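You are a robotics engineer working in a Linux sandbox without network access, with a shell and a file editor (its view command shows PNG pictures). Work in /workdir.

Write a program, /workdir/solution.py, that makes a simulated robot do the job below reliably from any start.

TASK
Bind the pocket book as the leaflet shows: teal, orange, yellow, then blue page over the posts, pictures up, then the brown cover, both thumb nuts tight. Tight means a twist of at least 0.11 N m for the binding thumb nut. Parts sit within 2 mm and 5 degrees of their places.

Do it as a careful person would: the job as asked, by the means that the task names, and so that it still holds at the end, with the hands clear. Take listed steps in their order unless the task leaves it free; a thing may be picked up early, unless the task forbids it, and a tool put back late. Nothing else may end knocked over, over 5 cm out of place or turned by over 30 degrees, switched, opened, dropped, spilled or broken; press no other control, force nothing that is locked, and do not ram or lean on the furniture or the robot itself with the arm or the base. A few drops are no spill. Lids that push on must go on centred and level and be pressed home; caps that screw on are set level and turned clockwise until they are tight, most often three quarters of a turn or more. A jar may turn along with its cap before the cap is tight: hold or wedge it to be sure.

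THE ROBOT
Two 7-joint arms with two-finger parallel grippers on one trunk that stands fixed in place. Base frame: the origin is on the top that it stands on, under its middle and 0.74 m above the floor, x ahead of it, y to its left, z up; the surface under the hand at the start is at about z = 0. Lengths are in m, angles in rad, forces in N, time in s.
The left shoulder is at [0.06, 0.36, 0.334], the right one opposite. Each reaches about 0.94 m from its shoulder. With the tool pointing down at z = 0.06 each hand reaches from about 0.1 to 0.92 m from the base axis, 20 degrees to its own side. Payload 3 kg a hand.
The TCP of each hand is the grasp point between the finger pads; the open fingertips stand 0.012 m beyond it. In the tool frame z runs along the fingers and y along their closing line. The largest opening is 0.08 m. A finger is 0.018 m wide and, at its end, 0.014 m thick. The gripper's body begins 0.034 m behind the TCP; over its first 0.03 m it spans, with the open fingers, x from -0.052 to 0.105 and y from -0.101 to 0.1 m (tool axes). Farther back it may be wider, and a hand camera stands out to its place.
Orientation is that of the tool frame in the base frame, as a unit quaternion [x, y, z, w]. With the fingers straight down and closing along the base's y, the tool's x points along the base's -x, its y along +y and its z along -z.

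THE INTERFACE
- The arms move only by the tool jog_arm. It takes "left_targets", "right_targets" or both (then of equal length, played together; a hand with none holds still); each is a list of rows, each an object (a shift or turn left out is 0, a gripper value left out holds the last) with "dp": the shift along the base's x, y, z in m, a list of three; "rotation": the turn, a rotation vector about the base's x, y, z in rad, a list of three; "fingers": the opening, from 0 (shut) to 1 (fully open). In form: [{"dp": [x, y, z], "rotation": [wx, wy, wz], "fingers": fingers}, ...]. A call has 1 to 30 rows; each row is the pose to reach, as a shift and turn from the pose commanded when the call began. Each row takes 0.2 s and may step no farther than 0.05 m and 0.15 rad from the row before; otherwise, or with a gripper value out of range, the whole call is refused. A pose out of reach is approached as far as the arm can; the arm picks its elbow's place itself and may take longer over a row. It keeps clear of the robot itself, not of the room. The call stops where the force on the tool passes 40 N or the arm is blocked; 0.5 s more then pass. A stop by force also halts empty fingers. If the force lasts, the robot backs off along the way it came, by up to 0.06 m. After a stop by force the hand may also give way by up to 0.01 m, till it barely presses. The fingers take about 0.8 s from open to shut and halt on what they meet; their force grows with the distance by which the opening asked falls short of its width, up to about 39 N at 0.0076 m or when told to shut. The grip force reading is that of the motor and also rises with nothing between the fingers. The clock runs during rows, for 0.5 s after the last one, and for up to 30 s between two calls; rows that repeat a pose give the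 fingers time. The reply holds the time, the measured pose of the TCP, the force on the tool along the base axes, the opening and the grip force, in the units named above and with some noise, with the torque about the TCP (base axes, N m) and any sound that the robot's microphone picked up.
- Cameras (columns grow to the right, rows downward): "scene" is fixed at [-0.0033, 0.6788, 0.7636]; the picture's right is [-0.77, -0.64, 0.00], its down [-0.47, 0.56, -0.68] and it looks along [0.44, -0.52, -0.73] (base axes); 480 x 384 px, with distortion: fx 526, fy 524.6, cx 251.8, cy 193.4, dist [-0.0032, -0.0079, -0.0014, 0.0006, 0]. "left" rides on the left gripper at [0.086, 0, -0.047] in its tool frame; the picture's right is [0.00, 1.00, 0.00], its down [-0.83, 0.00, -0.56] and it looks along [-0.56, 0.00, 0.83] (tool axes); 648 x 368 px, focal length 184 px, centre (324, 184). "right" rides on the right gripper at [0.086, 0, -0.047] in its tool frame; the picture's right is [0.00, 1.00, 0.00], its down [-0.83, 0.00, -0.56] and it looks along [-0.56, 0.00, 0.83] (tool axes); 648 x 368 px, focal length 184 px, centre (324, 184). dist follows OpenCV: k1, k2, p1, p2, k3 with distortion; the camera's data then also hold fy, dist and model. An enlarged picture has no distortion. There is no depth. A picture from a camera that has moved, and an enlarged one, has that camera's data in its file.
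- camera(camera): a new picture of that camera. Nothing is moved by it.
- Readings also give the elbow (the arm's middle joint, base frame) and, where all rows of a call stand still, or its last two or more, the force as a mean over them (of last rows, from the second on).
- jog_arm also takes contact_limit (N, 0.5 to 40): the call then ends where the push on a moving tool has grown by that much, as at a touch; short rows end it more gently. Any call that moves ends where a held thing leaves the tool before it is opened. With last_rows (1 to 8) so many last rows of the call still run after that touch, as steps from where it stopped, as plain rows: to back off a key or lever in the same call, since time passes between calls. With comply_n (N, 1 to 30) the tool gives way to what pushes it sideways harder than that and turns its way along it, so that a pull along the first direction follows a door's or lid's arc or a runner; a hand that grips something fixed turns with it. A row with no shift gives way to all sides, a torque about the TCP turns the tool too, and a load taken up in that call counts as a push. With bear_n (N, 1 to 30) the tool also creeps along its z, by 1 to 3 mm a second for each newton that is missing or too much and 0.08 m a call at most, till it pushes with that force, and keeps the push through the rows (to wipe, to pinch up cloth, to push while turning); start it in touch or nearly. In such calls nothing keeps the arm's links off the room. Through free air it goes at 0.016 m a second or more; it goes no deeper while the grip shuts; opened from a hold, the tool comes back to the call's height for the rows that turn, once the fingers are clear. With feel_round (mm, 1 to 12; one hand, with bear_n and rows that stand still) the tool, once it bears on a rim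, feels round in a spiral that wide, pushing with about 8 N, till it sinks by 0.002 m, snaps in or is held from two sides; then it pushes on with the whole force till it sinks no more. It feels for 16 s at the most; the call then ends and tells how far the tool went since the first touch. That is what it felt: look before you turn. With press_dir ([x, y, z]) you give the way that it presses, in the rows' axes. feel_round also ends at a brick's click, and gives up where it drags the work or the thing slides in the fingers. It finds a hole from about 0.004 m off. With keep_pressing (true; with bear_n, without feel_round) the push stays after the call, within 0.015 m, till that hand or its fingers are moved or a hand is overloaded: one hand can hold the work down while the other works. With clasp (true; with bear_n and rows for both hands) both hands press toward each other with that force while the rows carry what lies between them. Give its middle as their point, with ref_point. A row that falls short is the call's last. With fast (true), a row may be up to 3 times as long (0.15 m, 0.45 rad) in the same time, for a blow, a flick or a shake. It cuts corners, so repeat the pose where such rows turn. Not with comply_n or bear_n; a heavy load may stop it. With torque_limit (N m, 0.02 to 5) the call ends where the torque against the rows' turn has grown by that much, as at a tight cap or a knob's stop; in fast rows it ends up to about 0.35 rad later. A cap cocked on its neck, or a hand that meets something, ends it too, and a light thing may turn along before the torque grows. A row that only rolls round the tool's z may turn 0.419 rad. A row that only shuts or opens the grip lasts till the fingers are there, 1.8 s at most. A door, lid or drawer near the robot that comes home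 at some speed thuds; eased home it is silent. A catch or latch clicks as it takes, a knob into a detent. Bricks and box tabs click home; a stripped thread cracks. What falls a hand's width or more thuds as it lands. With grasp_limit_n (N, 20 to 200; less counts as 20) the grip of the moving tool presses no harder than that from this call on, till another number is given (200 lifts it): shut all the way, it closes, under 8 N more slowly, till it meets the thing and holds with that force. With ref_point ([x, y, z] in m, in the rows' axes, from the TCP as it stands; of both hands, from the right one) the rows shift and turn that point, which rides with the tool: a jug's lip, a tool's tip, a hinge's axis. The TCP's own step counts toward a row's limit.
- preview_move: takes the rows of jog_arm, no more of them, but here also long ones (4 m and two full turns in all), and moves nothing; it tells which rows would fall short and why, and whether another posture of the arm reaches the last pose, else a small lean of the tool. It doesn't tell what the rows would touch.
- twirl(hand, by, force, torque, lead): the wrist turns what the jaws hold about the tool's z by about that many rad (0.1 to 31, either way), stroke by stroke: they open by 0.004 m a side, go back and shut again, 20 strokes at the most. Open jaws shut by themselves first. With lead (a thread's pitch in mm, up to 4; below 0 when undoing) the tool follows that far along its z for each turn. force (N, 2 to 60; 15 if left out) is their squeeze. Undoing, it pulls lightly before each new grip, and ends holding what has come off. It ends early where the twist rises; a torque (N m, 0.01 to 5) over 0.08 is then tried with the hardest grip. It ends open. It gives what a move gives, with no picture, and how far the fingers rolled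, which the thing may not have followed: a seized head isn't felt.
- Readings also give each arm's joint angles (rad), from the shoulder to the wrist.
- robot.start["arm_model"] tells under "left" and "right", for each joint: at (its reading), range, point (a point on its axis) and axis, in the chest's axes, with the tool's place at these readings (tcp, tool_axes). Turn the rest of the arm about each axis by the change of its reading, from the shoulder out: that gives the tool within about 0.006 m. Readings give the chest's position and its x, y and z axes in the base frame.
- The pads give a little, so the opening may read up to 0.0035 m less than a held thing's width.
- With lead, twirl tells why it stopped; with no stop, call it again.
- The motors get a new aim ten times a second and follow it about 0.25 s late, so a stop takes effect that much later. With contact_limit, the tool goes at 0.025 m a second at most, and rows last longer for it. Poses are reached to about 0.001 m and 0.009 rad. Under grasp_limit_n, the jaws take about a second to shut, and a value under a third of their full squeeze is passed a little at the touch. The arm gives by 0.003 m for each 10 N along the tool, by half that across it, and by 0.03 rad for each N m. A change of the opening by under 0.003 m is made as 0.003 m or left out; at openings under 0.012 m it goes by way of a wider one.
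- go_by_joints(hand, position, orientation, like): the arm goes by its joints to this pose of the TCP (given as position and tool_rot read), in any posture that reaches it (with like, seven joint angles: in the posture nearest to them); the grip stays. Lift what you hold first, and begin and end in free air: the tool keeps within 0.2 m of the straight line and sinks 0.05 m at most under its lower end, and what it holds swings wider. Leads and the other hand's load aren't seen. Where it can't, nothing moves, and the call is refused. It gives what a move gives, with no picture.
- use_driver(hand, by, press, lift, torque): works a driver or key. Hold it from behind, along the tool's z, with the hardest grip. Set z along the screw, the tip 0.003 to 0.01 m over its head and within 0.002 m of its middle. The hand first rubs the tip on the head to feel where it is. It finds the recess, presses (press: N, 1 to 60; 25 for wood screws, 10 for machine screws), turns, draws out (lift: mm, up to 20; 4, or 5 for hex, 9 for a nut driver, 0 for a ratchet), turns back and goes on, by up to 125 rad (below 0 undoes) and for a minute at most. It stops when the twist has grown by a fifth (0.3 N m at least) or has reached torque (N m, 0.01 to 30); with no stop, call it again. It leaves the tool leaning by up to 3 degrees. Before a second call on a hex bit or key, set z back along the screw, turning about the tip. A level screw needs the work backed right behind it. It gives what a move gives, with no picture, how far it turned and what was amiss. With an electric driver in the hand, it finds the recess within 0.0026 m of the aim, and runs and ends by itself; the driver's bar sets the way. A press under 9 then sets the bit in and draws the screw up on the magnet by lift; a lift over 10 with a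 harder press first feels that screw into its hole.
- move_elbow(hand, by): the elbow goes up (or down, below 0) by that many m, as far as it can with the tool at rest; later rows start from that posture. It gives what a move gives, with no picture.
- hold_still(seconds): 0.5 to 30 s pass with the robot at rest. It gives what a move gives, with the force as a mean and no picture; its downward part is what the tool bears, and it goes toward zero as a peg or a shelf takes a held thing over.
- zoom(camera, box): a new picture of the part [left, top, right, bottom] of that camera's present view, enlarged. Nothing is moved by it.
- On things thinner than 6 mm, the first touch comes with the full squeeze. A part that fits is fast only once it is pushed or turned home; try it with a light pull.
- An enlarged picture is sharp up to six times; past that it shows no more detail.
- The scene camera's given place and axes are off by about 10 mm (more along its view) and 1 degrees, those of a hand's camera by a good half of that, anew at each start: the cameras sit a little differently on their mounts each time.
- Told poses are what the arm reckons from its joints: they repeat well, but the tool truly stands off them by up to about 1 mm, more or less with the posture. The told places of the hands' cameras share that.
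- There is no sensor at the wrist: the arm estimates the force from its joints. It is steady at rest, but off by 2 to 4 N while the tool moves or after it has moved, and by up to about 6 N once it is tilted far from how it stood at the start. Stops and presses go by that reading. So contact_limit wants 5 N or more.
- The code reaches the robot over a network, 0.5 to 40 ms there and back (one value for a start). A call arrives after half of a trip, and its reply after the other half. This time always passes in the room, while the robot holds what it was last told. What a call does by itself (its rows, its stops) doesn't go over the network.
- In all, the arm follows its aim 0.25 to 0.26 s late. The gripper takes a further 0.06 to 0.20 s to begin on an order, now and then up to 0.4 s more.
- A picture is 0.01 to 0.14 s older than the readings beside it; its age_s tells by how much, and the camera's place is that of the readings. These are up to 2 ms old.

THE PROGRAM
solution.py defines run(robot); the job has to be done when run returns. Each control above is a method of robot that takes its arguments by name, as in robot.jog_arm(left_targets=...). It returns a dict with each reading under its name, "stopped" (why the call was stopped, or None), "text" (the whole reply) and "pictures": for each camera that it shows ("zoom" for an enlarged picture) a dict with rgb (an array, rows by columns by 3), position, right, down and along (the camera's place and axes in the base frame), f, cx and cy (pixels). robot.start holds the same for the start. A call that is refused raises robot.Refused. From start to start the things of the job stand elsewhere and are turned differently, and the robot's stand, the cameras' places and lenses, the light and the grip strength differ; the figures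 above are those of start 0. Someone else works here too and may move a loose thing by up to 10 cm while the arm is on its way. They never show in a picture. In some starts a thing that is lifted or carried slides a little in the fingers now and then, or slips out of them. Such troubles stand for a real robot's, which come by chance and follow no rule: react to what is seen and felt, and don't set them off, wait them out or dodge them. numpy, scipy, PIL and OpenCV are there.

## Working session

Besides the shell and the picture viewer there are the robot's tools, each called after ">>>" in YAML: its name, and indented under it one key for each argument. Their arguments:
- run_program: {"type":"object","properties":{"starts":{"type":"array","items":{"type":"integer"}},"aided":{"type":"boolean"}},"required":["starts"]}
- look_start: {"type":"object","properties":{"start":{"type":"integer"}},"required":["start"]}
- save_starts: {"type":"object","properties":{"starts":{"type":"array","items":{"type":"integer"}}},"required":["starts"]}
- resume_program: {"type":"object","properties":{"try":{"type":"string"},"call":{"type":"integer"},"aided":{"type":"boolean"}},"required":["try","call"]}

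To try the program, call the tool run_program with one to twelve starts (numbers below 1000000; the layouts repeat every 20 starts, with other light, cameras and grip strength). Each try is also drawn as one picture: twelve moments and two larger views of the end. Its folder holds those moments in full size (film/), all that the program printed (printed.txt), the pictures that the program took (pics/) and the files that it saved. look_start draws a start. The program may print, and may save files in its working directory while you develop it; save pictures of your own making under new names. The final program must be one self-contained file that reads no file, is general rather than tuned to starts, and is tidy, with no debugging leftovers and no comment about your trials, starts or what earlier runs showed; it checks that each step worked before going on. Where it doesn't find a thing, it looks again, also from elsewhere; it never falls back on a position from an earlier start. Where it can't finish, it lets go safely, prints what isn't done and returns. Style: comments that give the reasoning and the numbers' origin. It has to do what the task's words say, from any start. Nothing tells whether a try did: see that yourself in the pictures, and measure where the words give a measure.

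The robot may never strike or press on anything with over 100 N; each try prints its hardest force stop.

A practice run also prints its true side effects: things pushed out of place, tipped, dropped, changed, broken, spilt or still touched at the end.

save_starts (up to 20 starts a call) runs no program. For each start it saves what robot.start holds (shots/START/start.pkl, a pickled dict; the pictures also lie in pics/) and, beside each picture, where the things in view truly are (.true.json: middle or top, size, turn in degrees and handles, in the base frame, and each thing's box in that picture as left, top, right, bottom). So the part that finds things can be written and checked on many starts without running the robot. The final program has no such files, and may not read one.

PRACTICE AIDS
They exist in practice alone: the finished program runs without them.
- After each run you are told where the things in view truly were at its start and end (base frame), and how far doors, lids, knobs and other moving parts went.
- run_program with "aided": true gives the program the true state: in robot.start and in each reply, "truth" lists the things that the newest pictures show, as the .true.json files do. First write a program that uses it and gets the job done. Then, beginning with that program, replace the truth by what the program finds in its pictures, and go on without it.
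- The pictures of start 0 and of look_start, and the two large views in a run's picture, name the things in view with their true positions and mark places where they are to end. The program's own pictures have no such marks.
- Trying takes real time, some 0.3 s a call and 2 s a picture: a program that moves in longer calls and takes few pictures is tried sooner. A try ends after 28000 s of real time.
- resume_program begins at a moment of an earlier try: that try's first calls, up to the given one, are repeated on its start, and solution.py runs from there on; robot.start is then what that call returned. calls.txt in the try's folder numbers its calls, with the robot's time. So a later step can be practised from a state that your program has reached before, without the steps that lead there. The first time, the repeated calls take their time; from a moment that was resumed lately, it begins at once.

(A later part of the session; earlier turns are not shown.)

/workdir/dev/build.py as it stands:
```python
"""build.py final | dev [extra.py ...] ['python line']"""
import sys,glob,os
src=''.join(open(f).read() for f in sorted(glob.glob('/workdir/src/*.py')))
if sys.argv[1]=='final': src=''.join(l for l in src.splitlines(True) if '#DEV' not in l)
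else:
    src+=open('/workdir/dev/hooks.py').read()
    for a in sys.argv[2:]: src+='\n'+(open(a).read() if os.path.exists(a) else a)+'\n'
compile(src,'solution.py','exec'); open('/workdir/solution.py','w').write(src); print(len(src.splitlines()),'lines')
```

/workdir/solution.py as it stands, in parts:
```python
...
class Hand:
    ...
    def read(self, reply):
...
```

```bash
cd /workdir; cat src/e_bench.py; cat dev/hooks.py
```

```text
# ---------------------------------------------------------------- the bench

# A thing counts as seen where this share of its edges is borne out. Right fits
# reach 0.6 to 0.9; outlines laid anywhere else stay under about 0.4.
SEEN = 0.5

# Where the cameras survey the bench from, in turn, and where an idle hand waits:
# all above the leaflet's top, and the waiting places beyond the other hand's work.
STATIONS = {"left": [(0.40, 0.10), (0.37, 0.20), (0.38, 0.02)],
            "right": [(0.38, -0.12), (0.36, 0.02), (0.40, -0.25)]}
STATION_HEIGHT = 0.41
RESTS = {"left": tool((0.36, 0.50, 0.33), 0, 0.6), "right": tool((0.45, -0.30, 0.45))}
# Leaned by this much, a hand's camera looks straight down.
CAMERA_DOWN = 0.6


class Bench:
    """What is known of the things on the bench, and the ways to look at them
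    and to move among them."""

    def __init__(self, robot):
        self.left, self.right = Hand(robot, "left"), Hand(robot, "right")
        self.board, self.leaflet = make_board(), None
        self.bound, self.book = 0, make_book(0)   # how many layers are on the posts, and the whole stack
        self.posts = None                         # the posts' own pose: the layers have play on them
        self.sheets = {name: make_sheet(name) for name in ORDER}   # those still to be bound
        self.nuts, self.on_post = [], {}          # the nuts that lie about, and those on the posts

    def things(self, *but):
        every = [self.board, self.book, *self.sheets.values(), *self.nuts, *self.on_post.values()]
        return [thing for thing in every if thing.pose is not None and thing not in but]

    def ground(self, point, *but):
        """The height of the highest surface under a point."""
        heights = np.arange(0.06, 0, -MM / 2)
        line = np.column_stack([np.tile(point[:2], (len(heights), 1)), heights])
        return max(heights[thing.gap(line) <= 0].max(initial=0) for thing in self.things(*but))

    # ------------------------------------------------------------ moving

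    def is_clear(self, hand, goal, opening, but=(), finger_room=MM):
        """Whether a hand at a pose keeps off the table, the things and the other hand."""
        fingers, palm = make_fingers(opening).at(goal), hand.palm.at(goal)
        return (all(part.points[:, 2].min() > room and all(part.distance(t) > room for t in self.things(*but))
                    for part, room in [(fingers, finger_room), (palm, 3 * MM)])
                and self.is_roomy(hand, goal))

    def is_roomy(self, hand, goal):
        """Whether it keeps well off the large obstacles, whose shapes are only roughly known."""
        other = self.right if hand is self.left else self.left
        large = [other.palm.at(other.pose), other.fingers.at(other.pose), self.leaflet]
        return all(part.at(goal).distance(thing) > 15 * MM
                   for part in (hand.palm, hand.fingers) for thing in large if thing)

    def travel(self, hand, goal, **options):
        """Go to a pose, high enough on the way to pass over the book's posts and nuts."""
        parts = [hand.fingers, hand.palm]
        parts += [hand.load.at(hand.grip)] if hand.load else []
        ceiling = max([thing.points[:, 2].max() for thing in self.things(hand.load)], default=0) + 7 * MM

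        def over(frame):
            lowest = min(carry(frame, part.points)[:, 2].min() for part in parts)
            return raised(frame, max(0, ceiling - lowest))

        start, end = over(hand.aim), over(goal)
        # Where the straight way passes too near the leaflet, the hand does its
        # turning nearer the robot, or higher up.
        detours = [[]] + [[pose(shift + (start + end)[:3, 3] / 2 - frame[:3, 3]) @ frame for frame in (start, end)]
                          for shift in [(-0.05, 0, 0), (-0.1, 0, 0.05), (-0.05, 0, 0.2)]]
        for detour in detours:
            stops = [start, *detour, end]
            rows = [row for a, b in zip(stops, stops[1:]) for row in hand.way(a, b, 0.04)]
            if all(self.is_roomy(hand, row) for row in rows[:-1]):
                break
        else:
            raise Setback(f"there is no clear way for the {hand.side} hand")
        sag = max(over(row)[2, 3] - row[2, 3] for row in rows)
        stops = [raised(stop, sag) for stop in stops]
        hand.go(*[stop for stop in stops if not any(np.allclose(stop, p) for p in (hand.aim, goal))], goal, **options)

    def rest(self, hand):
        self.travel(hand, RESTS[hand.side])

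    def viewpoints(self, hand, point, distance, tilts=(0, 0.3, CAMERA_DOWN)):
        """Poses from which a hand's camera can look at a point, the nearest first."""
        poses = [hand.camera_to(point, distance, yaw, tilt)
                 for yaw in np.radians(np.arange(0, 360, 30)) for tilt in tilts]
        poses.sort(key=lambda goal: len(hand.way(hand.aim, goal, 1)))
        return (goal for goal in poses
                if hand.reaches(goal) and self.is_clear(hand, goal, hand.FULL_OPENING, finger_room=12 * MM))

    def look_round(self, hand, thing, distance, count, margin):
        """Close views of a thing from directions at least 25 degrees apart."""
        views = []
        while len(views) < count:
            goal = next((goal for back in (0, 0.05, 0.1) for goal in self.viewpoints(hand, thing.place, distance + back)
                         if all((goal @ hand.mount)[:3, 2] @ view.told[:3, 2] < 0.9 for view in views)), None)
            if goal is None:
                break
            self.travel(hand, goal, opening=hand.FULL_OPENING)
            views.append(hand.look(thing, margin=margin))
        if not views:
            raise Setback(f"the {hand.side} hand can't get a close look at the {thing.name}")
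        return views

    # ------------------------------------------------------------ finding

    def overview(self, hand):
        """The bench from above: two enlarged halves and the whole picture."""
        x, y = STATIONS[hand.side][hand.surveys % len(STATIONS[hand.side])]
        hand.surveys += 1
        self.travel(hand, hand.camera_to((x, y, 0), STATION_HEIGHT, 0, CAMERA_DOWN), opening=hand.FULL_OPENING)
        size = hand.lens.rgb.shape[1::-1] * 2
        views = [hand.picture(np.multiply(box, size))
                 for box in [(0.02, 0.12, 0.6, 0.7), (0.4, 0.12, 0.98, 0.7), (0, 0, 1, 1)]]
        if hand.wood is None:
            # Most of such a picture is the bare table.
            hand.wood = np.median([np.median(tones(view.rgb)[..., 1:], (0, 1)) for view in views[:2]], 0)
        return views

    def spot(self, thing, chart, views):
        """Find the board, the book or a sheet in an overview, lying about flat."""
        name = ["back", *ORDER][self.bound] if thing is self.book else thing.name
        shape = thing.blocks[0]
        places = chart.search(name, shape, 2)
        dev_note("spot", thing.name, [round(float(p[0]), 2) for p in places])  #DEV
        thing.pose = None
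        if places[0][0] < 0.5:
            return False
        nearest = [min(views[:2], key=lambda view: abs(view.project(places[0][1][:3, 3])[0] - view.rgb.shape[1] / 2)[0])]
        top = shape.middle[2] + shape.half[2]
        rest = {self.board: 0, self.book: MAT_TOP * MM}.get(thing, RAIL_TOP * MM)
        guesses = [guess for score, place in places if score > places[0][0] - 0.1
                   for guess in sheet_guesses(along_sight(place, nearest[0], rest + top), top / MM)]
        best_fit(thing, guesses, FLAT, nearest, 4 * MM, [])
        return True

    def spot_nuts(self, views):
        """Note the loose nuts that an overview shows. Gives all places worth a close
        look, the likeliest first; gears and pages can look much like brass."""
        chart = Chart(views, level((0.35, -0.05, 15 * MM)), (0.7, 1.1), 1.5 * MM)
        self.nuts, found = [], []
        for score, place in chart.search("nut", make_nut().blocks[0], 80):
            point = place[:3, 3]
            sight = [point[None], views[0].frame[:3, 3]]
            if score < 0.4 or any(nut.hides(*sight)[0] for nut in self.on_post.values()):
                continue
            on_sheet = any(thing.hides(*sight)[0] or thing.gap(point) < 12 * MM for thing in self.things(self.board))
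            floor = self.ground(along_sight(place, views[0], self.ground(point))[:3, 3])
            nut = make_nut().at(raised(along_sight(place, views[0], floor + 11 * MM), -11 * MM))
            found.append((score - on_sheet, nut))
        found.sort(key=lambda entry: -entry[0])
        self.nuts = [nut for score, nut in found[:len(POSTS) - len(self.on_post)] if score > 0.6]
        dev_note("nuts", [(round(float(s), 2), np.round(n.place, 3).tolist()) for s, n in found[:4]])  #DEV
        return [nut for _, nut in found[:4]]

    def survey(self):
        """Find the board, the book, the leaflet and all loose things, and
        calibrate the left camera on the way."""
        hand = self.left
        views = self.overview(hand)
        chart = Chart(views, level((0.35, 0.1, 21 * MM)), (0.6, 1.2))
        if not (self.spot(self.board, chart, views) and self.spot(self.book, chart, views)):
            raise Setback("the back cover on its mat isn't to be seen")
        self.leaflet = find_leaflet(Chart(views[2:], level((0.55, 0.1, 0)), (0.5, 1.3), 4 * MM),
                                    hand.wood, self.board.place[0] + 0.08)
        # Four views as differently turned as the arm allows.
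        poses = sorted(self.viewpoints(hand, self.book.place, 0.17, (0.3, 0.5, 0.7)), key=hand.heading)
        middle = hand.bearing(self.book.place) - 0.3
        wanted = [(-1.1, 0.3), (-0.4, 0.7), (0.4, 0.3), (1.1, 0.7)]
        self.calibrate(hand, [min(poses, key=lambda p: abs(hand.heading(p) - middle - yaw) + abs(np.pi - lean_of(p) - tilt))
                              for yaw, tilt in wanted if poses], views[:2])
        # The rails lie unevenly, and the back cover is laid out the same way round as they are.
        if self.board.pose[:3, 0] @ self.book.pose[:3, 0] < 0:
            self.board.pose = self.board.pose @ level((0, 0, 0), np.pi)
        chart = Chart(views, level((0.35, 0.1, 21 * MM)), (0.6, 1.2))
        for sheet in self.sheets.values():
            self.spot(sheet, chart, views)
        self.spot_nuts(views)

    def calibrate(self, hand, poses, far_views=()):
        """Learn how a hand's camera really sits: only with the right mount do
        the mat and the book come out at one place from all sides."""
        views = []
        for goal in poses:
            self.travel(hand, goal, opening=hand.FULL_OPENING)
            views.append(hand.look(self.book, margin=30 * MM))
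        if not views:
            raise Setback(f"the {hand.side} hand can't get a close look at the book")
        things, slacks = [self.board, self.book], [FLAT, FLAT]
        heights = [thing.place[2] for thing in things] if hand is self.right else [0, MAT_TOP * MM]
        for reach in (12 * MM, 5 * MM, 2 * MM):
            for thing, height in zip(things, heights):
                thing.pose = level((*thing.place[:2], height), yaw_of(thing.pose))
            fit(things, slacks, views + list(far_views) * (reach < 3 * MM), reach, calibrate=True)
            if reach < 10 * MM:
                # From afar it is hard to tell on which side the posts are.
                best_fit(self.book, [self.book.pose @ level((0, 0, 0), yaw) for yaw in (0, np.pi)],
                         FLAT, views, MM, [])
        scores = [support(self.book, [view]) for view in views]
        dev_note("calibrated", hand.side, p6(hand.correction), np.round(scores, 2), self.book, self.board)  #DEV
        if min(scores) < SEEN:
            hand.correction = np.eye(4)
            raise Setback(f"the {hand.side} camera's views of the book don't agree")
        self.track_posts(views)

    def track(self, thing, views, slack, reach):
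        """Refit a thing that should be about where it was. False, and no change, if it isn't."""
        twin, others = thing.at(thing.pose), self.things(thing, self.board)
        fit([twin], [slack], views, reach, others)
        score = support(twin, views, others)
        dev_note("track", round(score, 2), "moved", p6(inverse(thing.pose) @ twin.pose), twin)  #DEV
        if score >= SEEN:
            thing.pose = twin.pose
        return score >= SEEN

    def track_posts(self, views):
        posts = Thing("posts", post_blocks(stack_height(self.bound))).at(self.book.pose)
        fit([posts], [np.array([0.3 * MM, 0.3 * MM, 0.1 * MM, 1e-3, 1e-3, 0.005])], views, 0.6 * MM,
            self.things(self.book, self.board))
        self.posts = level(posts.place, yaw_of(posts.pose))
        dev_note("posts", p6(inverse(self.book.pose) @ self.posts), p6(self.posts))  #DEV

    def shift_book(self, frame):
        """Note that the book, with the nuts on it, is at a new pose."""
        change = frame @ inverse(self.book.pose)
        self.book.pose, self.posts = frame, change @ self.posts
        for nut in self.on_post.values():
            nut.pose = change @ nut.pose

    def track_book(self, views, reach=2 * MM):
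        twin = self.book.at(level(self.book.place, yaw_of(self.book.pose)))
        others = self.things(self.book, self.board)
        fit([twin], [FLAT], views, reach, others)
        score = support(twin, views, others)
        dev_note("book", round(score, 2), "moved", p6(inverse(self.book.pose) @ twin.pose), twin)  #DEV
        if score >= SEEN:
            self.shift_book(twin.pose)
        return score >= SEEN

    def find_book(self, hand):
        """Measure the book from close by; if it isn't where it was, look for it from above."""
        views = self.look_round(hand, self.book, 0.16, 2, 15 * MM)
        if not self.track_book(views, 5 * MM):
            before, far = self.book.pose, self.overview(hand)
            found = self.spot(self.book, Chart(far, level((0.35, 0.1, 30 * MM)), (0.6, 1.2)), far)
            guess, self.book.pose = self.book.pose, before
            if not found:
                raise Setback("the book isn't to be seen")
            self.shift_book(guess)
            views = self.look_round(hand, self.book, 0.16, 2, 15 * MM)
            twin = self.book.at(guess)
            guesses = [raised(guess, drop * MM) @ level((0, 0, 0), yaw) for drop in (0, -10, -19) for yaw in (0, np.pi)]
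            if best_fit(twin, guesses, LOOSE, views, 6 * MM, self.things(self.book, self.board)) < SEEN:
                raise Setback("the book can't be made out")
            self.shift_book(twin.pose)
        self.track_posts(views)

    def find_sheet(self, sheet):
        """Look for a sheet that has dropped or been moved, and check on the others."""
        hand = self.left
        views = self.overview(hand)
        chart = Chart(views, level((0.35, 0.1, 21 * MM)), (0.6, 1.2))
        if not self.spot(sheet, chart, views):
            raise Setback(f"the {sheet.name} sheet isn't to be seen")
        for other in self.sheets.values():
            if other is not sheet and (other.pose is None or support(other, views[:2], [sheet], MM) < SEEN):
                self.spot(other, chart, views)
        self.spot_nuts(views)
        views = self.look_round(hand, sheet, 0.18, 2, 25 * MM)
        chart = Chart(views[:1], level(sheet.place + THICKNESS[sheet.name] * MM * UP), (0.22, 0.22))
        guesses = [guess for _, place in chart.search(sheet.name, sheet.blocks[0], 2)
                   for guess in sheet_guesses(place, THICKNESS[sheet.name], leaning=True)]
        score = best_fit(sheet, guesses, LOOSE, views, 6 * MM, [])
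        dev_note("found", round(score, 2), sheet)  #DEV
        if score < SEEN:
            raise Setback(f"the {sheet.name} sheet can't be made out")
        for other in self.sheets.values():
            if other is not sheet and other.pose is not None:
                self.track(other, views, FLAT, 3 * MM)

    def find_nut(self, hint=None):
        """A loose nut, measured from close by. A hint says where one was last seen."""
        hand = self.right
        for nut in [hint] if hint else self.spot_nuts(self.overview(hand)):
            views = self.look_round(hand, nut, 0.14, 2, 22 * MM)
            chart = Chart(views[:1], level(nut.place + 9 * MM * UP), (0.08, 0.08), MM)
            middle = chart.search("nut", nut.blocks[0], 1)[0][1][:3, 3]
            twin = nut.at(nut.pose)
            score = best_fit(twin, nut_guesses(middle), np.array([0.008, 0.008, 0.008, 0.4, 0.4, 0.01]),
                             views, 3 * MM, [], enough=0.76)
            dev_note("found", round(score, 2), twin)  #DEV
            if score > 0.6 and all(np.linalg.norm(twin.place - n.place) > 15 * MM for n in self.on_post.values()):
                self.nuts = [twin] + [n for n in self.nuts if n is not nut and np.linalg.norm(n.place - twin.place) > 0.02]
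                return twin
        raise Setback("no loose nut is to be seen")


# ---------------------------------------------------------------- DEV hooks
import pickle as _pk, traceback as _tb, time as _time
np.set_printoptions(precision=2, suppress=True, linewidth=220)
_D = dict(out=None, truth=None, clock=0, calls=0, views=[], elbow={}, job=None)
class _Stop(Exception): pass
def p6(T): return np.r_[T[:3, 3] * 1000, np.degrees(turn_of(T))]
def _true(thing):
    if not _D['truth'] or thing.pose is None: return ''
    key = {'book': 'back', 'board': 'board'}.get(thing.name, thing.name)
    c = [t for t in _D['truth'] if key in t['name']]
    if not c: return ''
    mid = carry(thing.pose, {'nut': (0, 0, .007), 'book': (0, 0, .0137), 'board': (0, 0, .0095), 'brown': (0, 0, .002)}.get(thing.name, (0, -.004, .0015)))
    t = min(c, key=lambda t: np.linalg.norm(t['centre'] - mid))
    return ' err%s%s tilt %d/%d' % (np.round((mid - t['centre']) * 1000, 1), '' if key == 'nut' else ' yaw %.1f' % np.degrees(wrap(yaw_of(thing.pose) - np.radians(t['yaw'] + 90))), np.degrees(lean_of(thing.pose)) + .5, t['tilt'])
def dev_note(*a):
    a = ['%s@%s%s' % (x.name, None if x.pose is None else np.round(p6(x.pose), 1), _true(x)) if isinstance(x, Thing) else x for x in a]
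    print('%3d %5.1f' % (_D['calls'], _D['clock']), *a, file=_D['out'], flush=True)
def dev_rel(nut):
    T = _D['truth']
    if not T: return ''
    n = [t for t in T if 'nut' in t['name']]; b = [t for t in T if 'back' in t['name']]
    if not n or not b: return ''
    n = min(n, key=lambda t: np.linalg.norm((t['centre'] - nut.place)[:2]))
    return 'rel %d nz %.0f book %d' % ((n['yaw'] - b[0]['yaw']) % 360, n['centre'][2] * 1000, b[0]['yaw'] + 90)
def dev_view(hand, view, reply):
    j = _D['job']
    _D['views'].append(dict(call=_D['calls'], side=hand.side, told=view.told, f=view.f, centre=view.centre, tool=hand.pose, opening=hand.opening, correction=hand.correction, wood=hand.wood,
                            truth=reply.get('truth'), bound=j.bound, things=[(t.name, t.pose.copy()) for t in j.things()], leaflet=j.leaflet and j.leaflet.pose, posts=j.posts))
def dev_move(hand, goal):
    miss = (hand.pose - goal)[:3, 3] * 1000
    if hand.stopped or np.linalg.norm(miss) > 8: dev_note('   move', hand.side, 'at', p6(hand.pose), 'miss', miss, 'F', hand.force, str(hand.stopped)[:110])
def dev_stage(job, stage):
    dev_note('STAGE', stage, job.leaflet or '', 'cpu %.0f' % _time.process_time())
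    if stage in DEV_STOP: raise _Stop()
    if stage in DEV_HOOK: DEV_HOOK[stage](job)
class _Robot:
    def __init__(s, r):
        s._r, s.Refused, s.start = r, r.Refused, dict(r.start); _D['truth'] = r.start.get('truth')
        if 'left' not in (r.start.get('pictures') or {}):
            s.start['pictures'] = {h: r.camera(camera=h)['pictures'][h] for h in ('left', 'right')}
    def __getattr__(s, name):
        def call(**kw):
            try: r = getattr(s._r, name)(**kw)
            except s.Refused as e: dev_note('REFUSED', name, e); raise
            _D['calls'] += 1; _D['clock'] = r.get('clock', _D['clock'])
            if r.get('truth'): _D['truth'] = r['truth']
            for h in ('left', 'right'):
                if h + '_elbow' in r:
                    e = np.array(r[h + '_elbow']); m = _D['elbow'].setdefault(h, [e.copy(), e.copy()]); np.minimum(m[0], e, m[0]); np.maximum(m[1], e, m[1])
            return r
        return call
_run, _init = run, Binder.__init__
def _init2(s, robot): _init(s, robot); _D['job'] = s
Binder.__init__ = _init2
DEV_STOP, DEV_HOOK = (), {}
def run(robot):
    _D['out'] = open('dbg.txt', 'w')
    try: _run(_Robot(robot))
    except _Stop: pass
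    except Exception: dev_note('CRASH', _tb.format_exc()); print('CRASH')
    dev_note('END elbows', _D['elbow'], 'cpu %.0f' % _time.process_time())
    _pk.dump(_D['views'], open('views.pkl', 'wb'))
```

```bash
cd /workdir; cat src/f_job.py
```

```text
# ---------------------------------------------------------------- the job

Grip = namedtuple("Grip", "pose width opening")   # the pose is the tool's, in the thing's frame
HOVER = 40 * MM          # the last look before a grasp is taken from this far above it
FINGERTIP = (9, 12)      # mm from the TCP to a fingertip's corner, across and along the tool
# Near the table the hand can lean from camera low to camera high by this much.
TILTS = (-0.4, 0.8)

PITCH = 0.8 * MM / (2 * np.pi)   # the thread's travel per rad: an M5 post
STIFFNESS = 2.1 / MM             # N per m by which the arm gives along a vertical tool
# The wrist's headings, from the bearing of the post, between which a stroke
# runs clockwise; both are 0.5 rad short of the joint's stops.
STROKE = (2.85, -1.45)
NUT_OPENING = 34 * MM


class Binder(Bench):
    """The left hand threads the sheets; the right hand fits the nuts."""

    def __init__(self, robot):
        super().__init__(robot)
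        self.home = None      # where the book lay at first
        self.tight = set()

    # ------------------------------------------------------------ taking and putting down

    def can_take(self, hand, thing, grip):
        goal = thing.pose @ grip.pose
        return (self.is_clear(hand, goal, grip.opening) and self.is_clear(hand, goal, grip.width, [thing])
                and hand.reaches(goal) and hand.reaches(raised(goal, HOVER))
                and all(self.is_clear(hand, raised(goal, up * MM), grip.opening) for up in (6, 15, 28)))

    def pick(self, hand, thing, grips, slack, squeeze):
        """Take a thing with the first grip there is room for. It is looked at from
        above and again between the open fingers, since it may be moved at any time."""
        for _ in range(3):
            grip = next((grip for grip in grips(thing) if self.can_take(hand, thing, grip)), None)
            if grip is None:
                raise Cramped(f"there is no room for the fingers at the {thing.name}")
            above = raised(thing.pose @ grip.pose, HOVER)
            self.travel(hand, above, opening=grip.opening)
            if not self.track(thing, [hand.look(thing, margin=15 * MM)], slack, 5 * MM):
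                raise Setback(f"the {thing.name} isn't where it was")
            goal = thing.pose @ grip.pose
            if np.linalg.norm((goal - above)[:2, 3]) < 4 * MM and self.can_take(hand, thing, grip):
                break
        else:
            raise Setback(f"the {thing.name} can't be pinned down")
        dev_note("grip", p6(grip.pose), round(grip.opening, 4), "at", p6(goal))  #DEV
        # A grip that only just gets over a sheet's edge is taken on down to what it lies on.
        depth = carry(grip.pose, make_fingers(grip.width).hull)[:, 2].min()
        deeper = 3 * MM if thing.name != "nut" and depth > 0 else 0
        hand.feel(raised(goal, 15 * MM), step=0.02)
        if hand.stopped or not hand.feel(raised(goal, -deeper), step=(2 if deeper else 5) * MM):
            if hand.pose[2, 3] > goal[2, 3] + (1 if deeper else 2.5) * MM:
                raise Setback(f"a finger met something beside the {thing.name}")
            hand.move(raised(hand.aim, 0.4 * MM), pressing=True)
        before = thing.place.copy()
        if not self.track(thing, [hand.look(thing)], slack, 2 * MM) or np.linalg.norm(thing.place - before) > 3 * MM:
            raise Setback(f"the {thing.name} has moved")
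        hand.set_fingers(0, squeeze)
        # The pads give, so the opening reads up to 3.5 mm short.
        if not -3.5 * MM < hand.opening - grip.width < 1.5 * MM:
            raise Setback(f"the {thing.name} isn't gripped: the opening reads {hand.opening:.4f} m")
        held = inverse(hand.pose) @ thing.pose
        held[1, 3] = inverse(grip.pose)[1, 3]   # shutting has centred it
        hand.load, hand.grip, hand.source = thing, held, thing.pose
        return grip

    def measure_load(self, hand, slack):
        """See how the thing lies in the fingers, since it may slide there."""
        thing = hand.load
        view = hand.look(thing, margin=12 * MM)
        if not self.track(thing, [view], slack, 3 * MM):
            guesses = [hand.pose @ pose((x * MM, 0, z * MM), (0, pitch, 0)) @ hand.grip
                       for x in (0, -7, 7) for z in (0, 6) for pitch in (0, -0.25, 0.25)]
            if best_fit(thing, guesses, slack * 3, [view], 4 * MM, [], enough=0.75) < SEEN:
                thing.pose = hand.pose @ hand.grip
                raise Setback(f"the {thing.name} can't be made out in the fingers")
        hand.grip = inverse(hand.pose) @ thing.pose

    def release(self, hand):
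        """Open the fingers a little and rise clear."""
        hand.load = None
        hand.set_fingers(min(hand.opening + 12 * MM, hand.FULL_OPENING))
        hand.go(raised(hand.aim, HOVER))

    def put_down(self, hand, goal):
        self.travel(hand, raised(goal, 12 * MM), step=0.03)
        hand.feel(goal, step=3 * MM)
        self.release(hand)

    def withdraw(self, hand):
        """After a setback: put down what is still held, and get the hand clear."""
        holding = hand.load and hand.opening > 10 * MM
        try:
            if holding and hand.load.name == "nut":
                self.stand_nut(hand.load)
            elif holding:
                self.put_down(hand, raised(hand.source @ inverse(hand.grip), MM))
        except Setback:
            if hand.load and hand.opening > 10 * MM:
                hand.feel(raised(hand.aim, 20 * MM - hand.aim[2, 3]))
        hand.load = None
        if hand.aim[2, 3] < 0.1:
            hand.set_fingers(min(hand.opening + 8 * MM, hand.FULL_OPENING))
            hand.move(raised(hand.aim, HOVER), step=0.02)

    def persist(self, hand, step, tries):
        """Do a step, and after a setback again, telling it that it has to look anew."""
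        for attempt in range(tries):
            try:
                return step(attempt > 0)
            except (Setback, hand.robot.Refused) as setback:
                print(f"Setback: {setback}")
                dev_note("SETBACK", setback)  #DEV
                self.withdraw(hand)
        raise Setback(f"{tries} tries failed")

    # ------------------------------------------------------------ pages and cover

    def seat(self, height=0.0):
        """The next layer's pose on the book, or so much above it."""
        return raised(self.posts, stack_height(self.bound) * MM + height)

    def release_height(self, held):
        """How far above its seat a sheet is let go: the fingertips, which reach
        below it, stay just over the layer beneath."""
        return max(1.5 * MM, 1.2 * MM - carry(inverse(held), make_fingers(0).hull)[:, 2].min())

    def sheet_grips(self, sheet):
        """Grips on a sheet's long edges that also serve at the book, the best first."""
        options = []
        for (depth, cost), tilt, along, yaw in product([(3, 0), (1, 2), (-1.3, 4)], (0, 0.2, 0.45, 0.6, 0.75),
                                                       range(-49, 50, 7), (0, np.pi)):
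            # The pad is 18 mm wide: it goes wholly on the tab or wholly off it.
            from_tab = abs(along - TABS.get(sheet.name, 1000))
            if 3 < from_tab < 22:
                continue
            tab = 8 * (from_tab <= 3)
            height = FINGERTIP[0] * np.sin(tilt) + FINGERTIP[1] * np.cos(tilt) - depth
            relative = tool(np.array([along, -tab / 2, height]) * MM, yaw, tilt)
            # A leaned hand looks straight down at the sheet, but holds a shallow grip by a corner only.
            cost += abs(along) / 20 + 3 * abs(tilt - (CAMERA_DOWN if depth == 3 else 0)) + tab / 40 + yaw / 10
            options += [(cost + (9 - room) / 5, Grip(relative, (SHEET[1] + tab) * MM, (SHEET[1] + tab + 2 * room) * MM))
                        for room in (7, 4, 2.5)]
        for _, grip in sorted(options, key=lambda option: option[0]):
            if self.is_clear(self.left, sheet.pose @ grip.pose, grip.opening):
                goal = self.seat(self.release_height(inverse(grip.pose))) @ grip.pose
                if (self.left.reaches(goal) and self.left.reaches(raised(goal, HOVER))
                        and self.is_clear(self.left, goal, grip.width + 4 * MM, [sheet], 0.5 * MM)):
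                    yield grip

    def holes(self, sheet):
        """How far a sheet's holes are from their seats: the larger miss sideways, and both heights."""
        holes = np.pad(POSTS, ((0, 0), (0, 1))) * MM
        miss = carry(inverse(self.seat()) @ sheet.pose, holes) - holes
        return np.linalg.norm(miss[:, :2], axis=1).max(), miss[:, 2]

    def thread(self, sheet):
        """Carry the held sheet to the book and let it go low down on the posts."""
        hand = self.left
        # Pinched by its long edges, a sheet can slide and pitch, but not turn otherwise.
        slack = np.array([3 * MM, MM, 2 * MM, 0.02, 0.1, 0.02])
        tips = (POST_TOP - stack_height(self.bound)) * MM
        side = np.sign((inverse(self.posts) @ sheet.pose)[1, 3])
        # From above the book the sheet hides it, so the book is checked on from beside it.
        self.travel(hand, self.seat(tips + 11 * MM) @ pose((0, side * 0.068, 0)) @ inverse(hand.grip), step=0.03)
        before = self.book.pose
        if not self.track_book([hand.look(self.book)]) or np.linalg.norm(self.book.place - before[:3, 3]) > 2.5 * MM:
            raise Setback("the book has moved")
        self.shift_book(before)
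        self.travel(hand, self.seat(tips + 11 * MM) @ inverse(hand.grip), step=0.03)
        for _ in range(3):
            self.measure_load(hand, slack)
            low = self.seat(self.release_height(hand.grip)) @ inverse(hand.grip)
            if not (hand.reaches(low) and self.is_clear(hand, low, hand.opening + 4 * MM, [sheet], 0.5 * MM)):
                raise Setback(f"the {sheet.name} sheet has slid too far in the fingers")
            hand.go(self.seat(tips + 3 * MM) @ inverse(hand.grip))
            hand.feel(low, step=3 * MM)
            self.measure_load(hand, slack)
            miss, heights = self.holes(sheet)
            dev_note("threading", round(miss * 1000, 2), heights * 1000, "tips", tips, hand.stopped)  #DEV
            if miss < 2.5 * MM and heights.max() < min(tips - 2.5 * MM, self.release_height(hand.grip) + 3 * MM):
                return self.release(hand)
            hand.go(raised(hand.aim, tips + 11 * MM - heights.min()), step=0.01)
        raise Setback(f"the {sheet.name} sheet doesn't go over the posts")

    def is_seated(self, sheet):
        miss, heights = self.holes(sheet)
        dev_note("seated?", round(miss * 1000, 2), heights * 1000, round(lean_of(sheet.pose), 3))  #DEV
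        return miss < 2 * MM and np.abs(heights).max() < 1.5 * MM and lean_of(sheet.pose) < 0.04

    def bind(self, name, anew):
        """Put the next page or the cover on the posts."""
        hand, sheet = self.left, self.sheets[name]
        if anew or sheet.pose is None:
            self.find_sheet(sheet)
            if not self.is_seated(sheet):
                self.find_book(hand)
        if not self.is_seated(sheet):
            if lean_of(sheet.pose) > np.pi / 2:
                raise Setback(f"the {name} sheet lies face down")
            self.pick(hand, sheet, self.sheet_grips, FLAT, 25)
            self.thread(sheet)
            sheet.pose = self.seat()
        views = [hand.look(sheet, self.book)]
        if not (self.track(sheet, views, FLAT * (1, 1, 2, 4, 4, 1), 2.5 * MM) and self.is_seated(sheet)):
            raise Setback(f"the {name} sheet doesn't lie on the book")
        del self.sheets[name]
        self.bound += 1
        self.book = make_book(self.bound).at(self.posts)
        self.track_book(views, MM)
        self.track_posts(views)

    # ------------------------------------------------------------ getting a nut onto its post

    def post_foot(self, post):
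        """The point of a post that is level with the cover's top."""
        return carry(self.posts, np.array([*POSTS[post], stack_height(self.bound)]) * MM)

    def nut_grips(self, nut):
        """Grips across a nut's rim, the best first. Only one along its axis can
        screw it on; with any other it is first stood upright somewhere."""
        axis = nut.pose[:3, 2] if lean_of(nut.pose) > 0.06 else UP
        nut.pose = level(nut.place, np.arctan2(axis[1], axis[0])) @ pose(turn=(0, np.arccos(axis[2]), 0))
        options = []
        for spin, pitch, depth in product(np.radians(np.arange(0, 360, 15)), np.arange(-15, 16) / 5, (3, 1)):
            # The fingertips pass the middle of the rim, 9 mm up the nut, by depth.
            relative = tool((0, 0, 9 * MM), spin, pitch) @ pose((0, 0, (depth - FINGERTIP[1]) * MM))
            goal = nut.pose @ relative
            lean, roll = np.pi - lean_of(goal), abs(goal[2, 1])
            if lean < 0.9 and roll < 0.35:
                cost = (10 * abs(pitch - np.clip(pitch, *TILTS)) + 4 * (pitch != 0) + lean + 2 * roll + (3 - depth) / 2
                        + abs(self.right.heading(goal) - self.right.heading(self.right.aim)) / 5)
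                options += [(cost + (9 - room) / 5, Grip(relative, NUT_WIDTH * MM, (NUT_WIDTH + 2 * room) * MM))
                            for room in (8, 4)]
        return [grip for _, grip in sorted(options, key=lambda option: option[0])]

    def stand_nut(self, nut):
        """Set the held nut down as nearly upright as the hand can, on the nearest
        open, level place where upright fingers can take it again."""
        hand = self.right
        tilt = np.clip(np.arctan2(hand.grip[0, 2], -hand.grip[2, 2]), *TILTS)
        room = Thing("room", [cylinder((0, 0), 70, (1, 40))])
        spots = [nut.place + (x, y, 0) for x in np.arange(-10, 11) * 0.02 for y in np.arange(-10, 11) * 0.02]
        for spot in sorted(spots, key=lambda spot: np.linalg.norm(spot - nut.place)):
            room.pose = level((*spot[:2], self.ground(spot, nut)))
            if not (all(abs(self.ground(point, nut) - room.place[2]) < MM for point in room.points[:40:5])
                    and room.place[2] < (BOARD_TOP + 2) * MM
                    and all(room.distance(thing) > 0 for thing in self.things(nut))):
                continue
            regrip = tool(room.place + 18 * MM * UP, hand.bearing(spot))
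            if not (all(hand.reaches(raised(regrip, up)) for up in (-0.03, 0.08))
                    and self.is_roomy(hand, pose((0.03, 0, 0)) @ regrip)):
                continue
            for yaw in sorted(hand.bearing(spot) + np.arange(-3, 7) / 2, key=lambda y: abs(y - hand.heading(hand.aim))):
                goal = tool((0, 0, 0), yaw, tilt)
                lowest = min(part.points[:, 2].min() for part in (nut.at(goal @ hand.grip), hand.fingers.at(goal)))
                goal = pose(room.place - (*(goal @ hand.grip)[:2, 3], lowest - 1.2 * MM)) @ goal
                if (hand.reaches(goal) and hand.reaches(raised(goal, 0.06))
                        and self.is_clear(hand, goal, NUT_OPENING, [nut])):
                    dev_note("stand", p6(goal @ hand.grip), round(tilt, 2))  #DEV
                    return self.put_down(hand, goal)
        raise Setback("there is no place to stand the nut")

    def offer_nut(self, nut, post):
        """Put the held nut on a post. False if it doesn't sit true in the fingers."""
        hand = self.right
        slack = np.array([0.7 * MM, 0.7 * MM, 0.7 * MM, 0.05, 0.05, 0.01])
        tip = (POST_TOP - stack_height(self.bound)) * MM

        def over_post(height):
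            upright = tool((0, 0, 0), hand.bearing(self.post_foot(post)) + STROKE[0])
            return pose(self.post_foot(post) + height * UP - (upright @ hand.grip)[:3, 3]) @ upright

        self.travel(hand, over_post(tip + 14 * MM), step=0.03)
        for _ in range(3):
            self.measure_load(hand, slack)
            dev_note("held nut", p6(hand.grip), round(lean_of(nut.pose), 3))  #DEV
            if lean_of(nut.pose) > 0.07 or np.linalg.norm(hand.grip[:2, 3]) > 4 * MM or hand.grip[2, 3] > 22 * MM:
                return False
            views = [hand.look(self.book)]
            if not self.track_book(views, 3 * MM):
                raise Setback("the book has moved")
            self.track_posts(views)
            hand.go(over_post(tip + 2 * MM))
            # The nut slides about 3 mm down the post before the thread stops it.
            hand.feel(over_post(tip - 6 * MM), step=1.5 * MM, pressing=True)
            depth = tip - (nut.place - self.post_foot(post))[2]
            dev_note("offered", round(depth * 1000, 2), hand.stopped)  #DEV
            if hand.opening < 10 * MM:
                raise Setback("the nut has slipped out of the fingers")
            if 1.6 * MM < depth < 5 * MM:
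                hand.load, hand.aim = None, hand.aim if hand.stopped else over_post(tip - depth)
                self.nuts.remove(nut)
                self.on_post[post] = nut
                return True
            hand.go(raised(hand.aim, 14 * MM + depth), step=0.01)
        return False

    # ------------------------------------------------------------ screwing it tight

    def take_nut_anew(self, post, heading, views=()):
        """Let go of a nut on its post, turn the hand back, measure the nut and take
        it again. Gives how far it still stands off the cover."""
        hand, nut = self.right, self.on_post[post]

        def around():
            # The fingertips go 8 mm down the rim, which leaves them room over the cover's gears.
            return tool(nut.place + (NUT_HEIGHT + 4.3) * MM * UP, heading)

        if hand.opening < NUT_OPENING - 4 * MM:
            hand.set_fingers(NUT_OPENING)
        if np.linalg.norm((around() - hand.aim)[:3, 3]) > 8 * MM:
            self.travel(hand, raised(around(), 12 * MM), opening=NUT_OPENING)
            if not hand.feel(around()):
                raise Setback("a finger met something beside the nut")
        else:
            hand.go(around())
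        views = [hand.look(self.book, nut), *views]
        if not (self.track_book(views[:1], 3 * MM)
                and self.track(nut, views, np.array([0.5 * MM, 0.5 * MM, 2 * MM, 0.03, 0.03, 0.01]), 2 * MM)):
            raise Setback("the nut isn't to be seen on its post")
        if np.linalg.norm((around() - hand.pose)[:3, 3]) > MM:
            hand.go(around())
        hand.set_fingers(0)
        if not -3.5 * MM < hand.opening - NUT_WIDTH * MM < 1.5 * MM:
            raise Setback(f"the nut isn't gripped: the opening reads {hand.opening:.4f} m")
        return nut.place[2] - self.book.place[2] - stack_height(self.bound) * MM

    def twist(self, post, free, turn, press):
        """Turn the gripped nut clockwise from the pose free, pressing by aiming so
        much deeper. Gives the new free pose, the picture taken after it and how
        far the book has turned along."""
        hand, nut = self.right, self.on_post[post]
        # Under a push the hand also gives way sideways, by a sixth as much, away from its shoulder.
        push = -press * (UP + level((0, 0, 0), hand.bearing(nut.place))[:3, 0] / 6)
        end = raised(free @ level((0, 0, 0), turn), -turn * PITCH)
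        if not hand.move(pose(push) @ free, pose(push) @ end, pressing=True):
            raise Setback(f"the stroke was stopped: {hand.stopped}")
        view, before = hand.look(self.book, nut, margin=20 * MM), self.book.pose
        pivot, others = level(nut.place), self.things(self.book, self.board)
        self.shift_book(max((pivot @ level((0, 0, 0), -angle) @ inverse(pivot) @ before
                             for angle in np.arange(0, turn + 0.05, 0.04)),
                            key=lambda guess: support(self.book.at(guess), [view], others, MM)))
        if not self.track_book([view]):
            self.shift_book(before)
            raise Setback("the book can't be made out under the hand")
        return end, view, wrap(yaw_of(before) - yaw_of(self.book.pose))

    def straighten_book(self):
        """With the nut gripped and no push on it, move the book back to its place."""
        hand = self.right
        eased = tool(hand.pose[:3, 3] + 0.3 * MM * UP, hand.heading(hand.aim))
        back = level((*self.home[:2, 3], 0), yaw_of(self.home)) @ inverse(level((*self.book.place[:2], 0), yaw_of(self.book.pose)))
        hand.move(eased, back @ eased, step=0.01, pressing=True)
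        self.shift_book(back @ self.book.pose)

    def run_down(self, post, gripped):
        """Spin the nut down till it takes the book along. The book lies loose and is
        only held by the push on the nut, so the strokes get short as the gap closes."""
        hand, nut = self.right, self.on_post[post]
        first, last = hand.bearing(nut.place) + np.array(STROKE)
        views = []
        for _ in range(16):
            gap = nut.place[2] - self.post_foot(post)[2] if gripped else self.take_nut_anew(post, first, views)
            free, left, gripped = tool(hand.aim[:3, 3], first), first - last, False
            dev_note("gap", round(gap * 1000, 2))  #DEV
            while left > 0.2:
                # The gap is measured to about 0.3 mm.
                turn = min(left, max(0.4, (gap - 0.4 * MM) / PITCH))
                free, view, spun = self.twist(post, free, turn, 2.5 * MM)
                dev_note("run", round(turn, 2), "spun", round(spun, 3), dev_rel(nut))  #DEV
                if spun > 0.08:
                    return self.straighten_book()
                nut.pose = raised(nut.pose, -turn * PITCH)
                gap, left, views = gap - turn * PITCH, left - turn, [view]
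            hand.move(free, opening=NUT_OPENING, pressing=True)
        raise Setback("the nut doesn't run down")

    def tighten(self, post):
        """Ratchet the nut tight under a firm push. The pushed book sticks to its mat
        up to about 0.03 N m and 0.015 N m more for each newton. So where it turns
        along under 8 N or more, the nut has borne 0.15 N m: more than the 0.11 asked."""
        hand = self.right
        middle = hand.heading(hand.aim)
        middle = np.clip(middle, *(hand.bearing(self.post_foot(post)) + np.array([STROKE[1] + 0.7, STROKE[0] - 0.7])))
        proofs = 0
        for stroke in range(20):
            # The rim is faceted, so each grip is taken a little differently turned.
            gap = self.take_nut_anew(post, middle + 0.1 * (stroke % 3))
            _, _, spun = self.twist(post, tool(hand.aim[:3, 3], hand.heading(hand.aim)), 0.4, 6 * MM)
            push = (hand.pose[2, 3] - hand.aim[2, 3]) * STIFFNESS
            dev_note("ratchet", stroke, "gap", round(gap * 1000, 2), "push", round(push, 1), "spun", round(spun, 3), dev_rel(self.on_post[post]))  #DEV
            self.straighten_book()
            proofs += spun > 0.07 and push > 8
            if proofs >= 3 and stroke >= 5:
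                break
        else:
            raise Setback("the nut doesn't get tight")
        self.tight.add(post)
        for _ in range(3):
            self.track_book([hand.look(self.book)], 3 * MM)
            if np.linalg.norm(self.book.points - self.book.at(self.home).points, axis=1).max() < 1.2 * MM:
                break
            self.straighten_book()
        self.release(hand)

    def fasten(self, post, anew):
        """Fetch a nut, put it on a post and screw it tight."""
        hand, nut, gripped = self.right, None, False
        if anew:
            self.find_book(hand)
            self.check_post(post)
        for _ in range(6):
            if post in self.on_post:
                self.run_down(post, gripped)
                return self.tighten(post)
            nut = self.find_nut(nut)
            grip = self.pick(hand, nut, self.nut_grips, np.array([3 * MM, 3 * MM, MM, 0.03, 0.03, 0.01]), 200)
            if grip.pose[2, 2] < -0.999 and self.offer_nut(nut, post):
                gripped = np.linalg.norm(hand.grip[:2, 3]) < 1.2 * MM
            else:
                hand.go(raised(hand.aim, 20 * MM))
                self.stand_nut(nut)
        raise Setback("the nut doesn't get onto its post")

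    def check_post(self, post):
        """See whether there is a nut on a post; one may have been left or have dropped there."""
        self.on_post.pop(post, None)
        nut = make_nut().at(level(self.post_foot(post) + 2.5 * MM * UP))
        views = self.look_round(self.right, nut, 0.14, 2, 10 * MM)
        if (self.track(nut, views, np.array([MM, MM, 3 * MM, 0.1, 0.1, 0.01]), 3 * MM)
                and np.linalg.norm((nut.place - self.post_foot(post))[:2]) < 2 * MM):
            self.on_post[post] = nut

    def ready_right(self):
        """Calibrate the right camera by rolling the hand over the book, as the strokes will."""
        hand, before = self.right, self.book.pose
        self.overview(hand)
        point = self.book.place + (0, 0, 0.095)
        self.calibrate(hand, [tool(point, hand.bearing(point) + yaw) for yaw in np.linspace(*STROKE[::-1], 4)])
        # The two arms differ a little in what they measure, so the book's place is carried over.
        strayed = np.linalg.norm((self.home - before)[:3, 3]) > 10 * MM
        self.home = self.book.pose @ inverse(before) @ (before if strayed else self.home)

    # ------------------------------------------------------------ all of it

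    def work(self):
        # The hands start close over the leaflet's top.
        for hand in (self.left, self.right):
            hand.go(raised(hand.aim, 0.06))
        self.rest(self.right)
        self.persist(self.left, lambda anew: self.survey(), 3)
        self.home = self.book.pose
        dev_stage(self, "pages")  #DEV
        for name in ORDER[self.bound:]:
            self.persist(self.left, lambda anew: self.bind(name, anew), 7)
        self.rest(self.left)
        dev_stage(self, "nuts")  #DEV
        self.persist(self.right, lambda anew: self.ready_right(), 3)
        for post in range(len(POSTS)):
            self.persist(self.right, lambda anew: self.fasten(post, anew), 7)

    def leave(self):
        """Let go of all and take the hands away."""
        for hand in (self.right, self.left):
            try:
                self.withdraw(hand)
                self.rest(hand)
            except (Setback, hand.robot.Refused) as setback:
                print(f"The {hand.side} hand couldn't be taken to its rest: {setback}")


def run(robot):
    binder = Binder(robot)
    try:
        binder.work()
        print("The book is bound, and both nuts are tight.")
    except (Setback, robot.Refused) as setback:
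        print(f"Stopped: {setback}. Not on the posts: {', '.join(ORDER[binder.bound:]) or 'nothing'}. "
              f"Nuts not tight: {len(POSTS) - len(binder.tight)}.")
    binder.leave()
```

```bash
cd /workdir; python3 dev/build.py dev "DEV_STOP=('nuts',)"; tail -5 solution.py; python3 -c "import ast;ast.parse(open('solution.py').read())"
```

```text
1574 lines
    except Exception: dev_note('CRASH', _tb.format_exc()); print('CRASH')
    dev_note('END elbows', _D['elbow'], 'cpu %.0f' % _time.process_time())
    _pk.dump(_D['views'], open('views.pkl', 'wb'))

DEV_STOP=('nuts',)
```

>>> run_program:
  starts: [9,3]
  aided: true

```text
start 9: the program ran to its end; ended at 118 s after 96 calls; force stops 0; side effects: none; picture: runs/024_start9/film.png
truly, at the start (base frame, m): back cover with posts middle [0.32, 0.125, 0.033], turned -90.0 degrees; teal tabbed page middle [0.32, 0.307, 0.019], turned -90.0 degrees; orange tabbed page middle [0.32, -0.065, 0.019], turned -90.0 degrees; yellow tabbed page middle [0.32, 0.391, 0.019], turned -90.0 degrees; blue tabbed page middle [0.32, 0.019, 0.019], turned -90.0 degrees; brown front cover middle [0.32, 0.227, 0.019], turned -90.0 degrees; binding thumb nut middle [0.204, 0.047, 0.007], turned 68.0 degrees; binding thumb nut middle [0.379, -0.17, 0.016], turned 178.0 degrees; binding leaflet middle [0.618, 0.116, 0.133], turned -88.0 degrees; binding project board middle [0.32, 0.125, 0.01], turned -90.0 degrees
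truly, at the end (base frame, m): back cover with posts middle [0.32, 0.125, 0.033], turned -90.0 degrees; teal tabbed page middle [0.32, 0.122, 0.024], turned -90.0 degrees; orange tabbed page middle [0.32, 0.122, 0.027], turned -90.0 degrees; yellow tabbed page middle [0.32, 0.121, 0.03], turned -90.0 degrees; blue tabbed page middle [0.32, 0.121, 0.033], turned -91.0 degrees; brown front cover middle [0.32, 0.126, 0.037], turned -90.0 degrees; binding thumb nut middle [0.204, 0.047, 0.007], turned 68.0 degrees; binding thumb nut middle [0.379, -0.17, 0.016], turned 178.0 degrees; art brush middle [0.632, 0.79, 0.125], turned -175.0 degrees; art brush middle [0.625, 0.801, 0.126], turned -172.0 degrees

start 3: the program ran to its end; ended at 166 s after 124 calls; force stops 0; side effects: none; picture: runs/024_start3/film.png
truly, at the start (base frame, m): back cover with posts middle [0.32, 0.125, 0.033], turned -90.0 degrees; teal tabbed page middle [0.32, 0.307, 0.019], turned -90.0 degrees; orange tabbed page middle [0.32, -0.065, 0.019], turned -90.0 degrees; yellow tabbed page middle [0.32, 0.391, 0.019], turned -90.0 degrees; blue tabbed page middle [0.32, 0.019, 0.019], turned -90.0 degrees; brown front cover middle [0.32, 0.227, 0.019], turned -90.0 degrees; binding thumb nut middle [0.23, 0.148, 0.016], turned -26.0 degrees; binding thumb nut middle [0.474, -0.119, 0.007], turned 23.0 degrees; binding leaflet middle [0.623, 0.085, 0.133], turned -87.0 degrees
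truly, at the end (base frame, m): back cover with posts middle [0.32, 0.125, 0.033], turned -90.0 degrees; teal tabbed page middle [0.32, 0.121, 0.024], turned -90.0 degrees; orange tabbed page middle [0.32, 0.121, 0.027], turned -90.0 degrees; yellow tabbed page middle [0.321, 0.121, 0.03], turned -90.0 degrees; blue tabbed page middle [0.32, 0.121, 0.033], turned -90.0 degrees; brown front cover middle [0.32, 0.125, 0.037], turned -90.0 degrees; binding thumb nut middle [0.23, 0.148, 0.016], turned -26.0 degrees; binding thumb nut middle [0.474, -0.119, 0.007], turned 23.0 degrees; art brush middle [0.632, 0.79, 0.125], turned -175.0 degrees; art brush middle [0.625, 0.801, 0.126], turned -172.0 degrees
Setback: the yellow sheet has slid too far in the fingers
```

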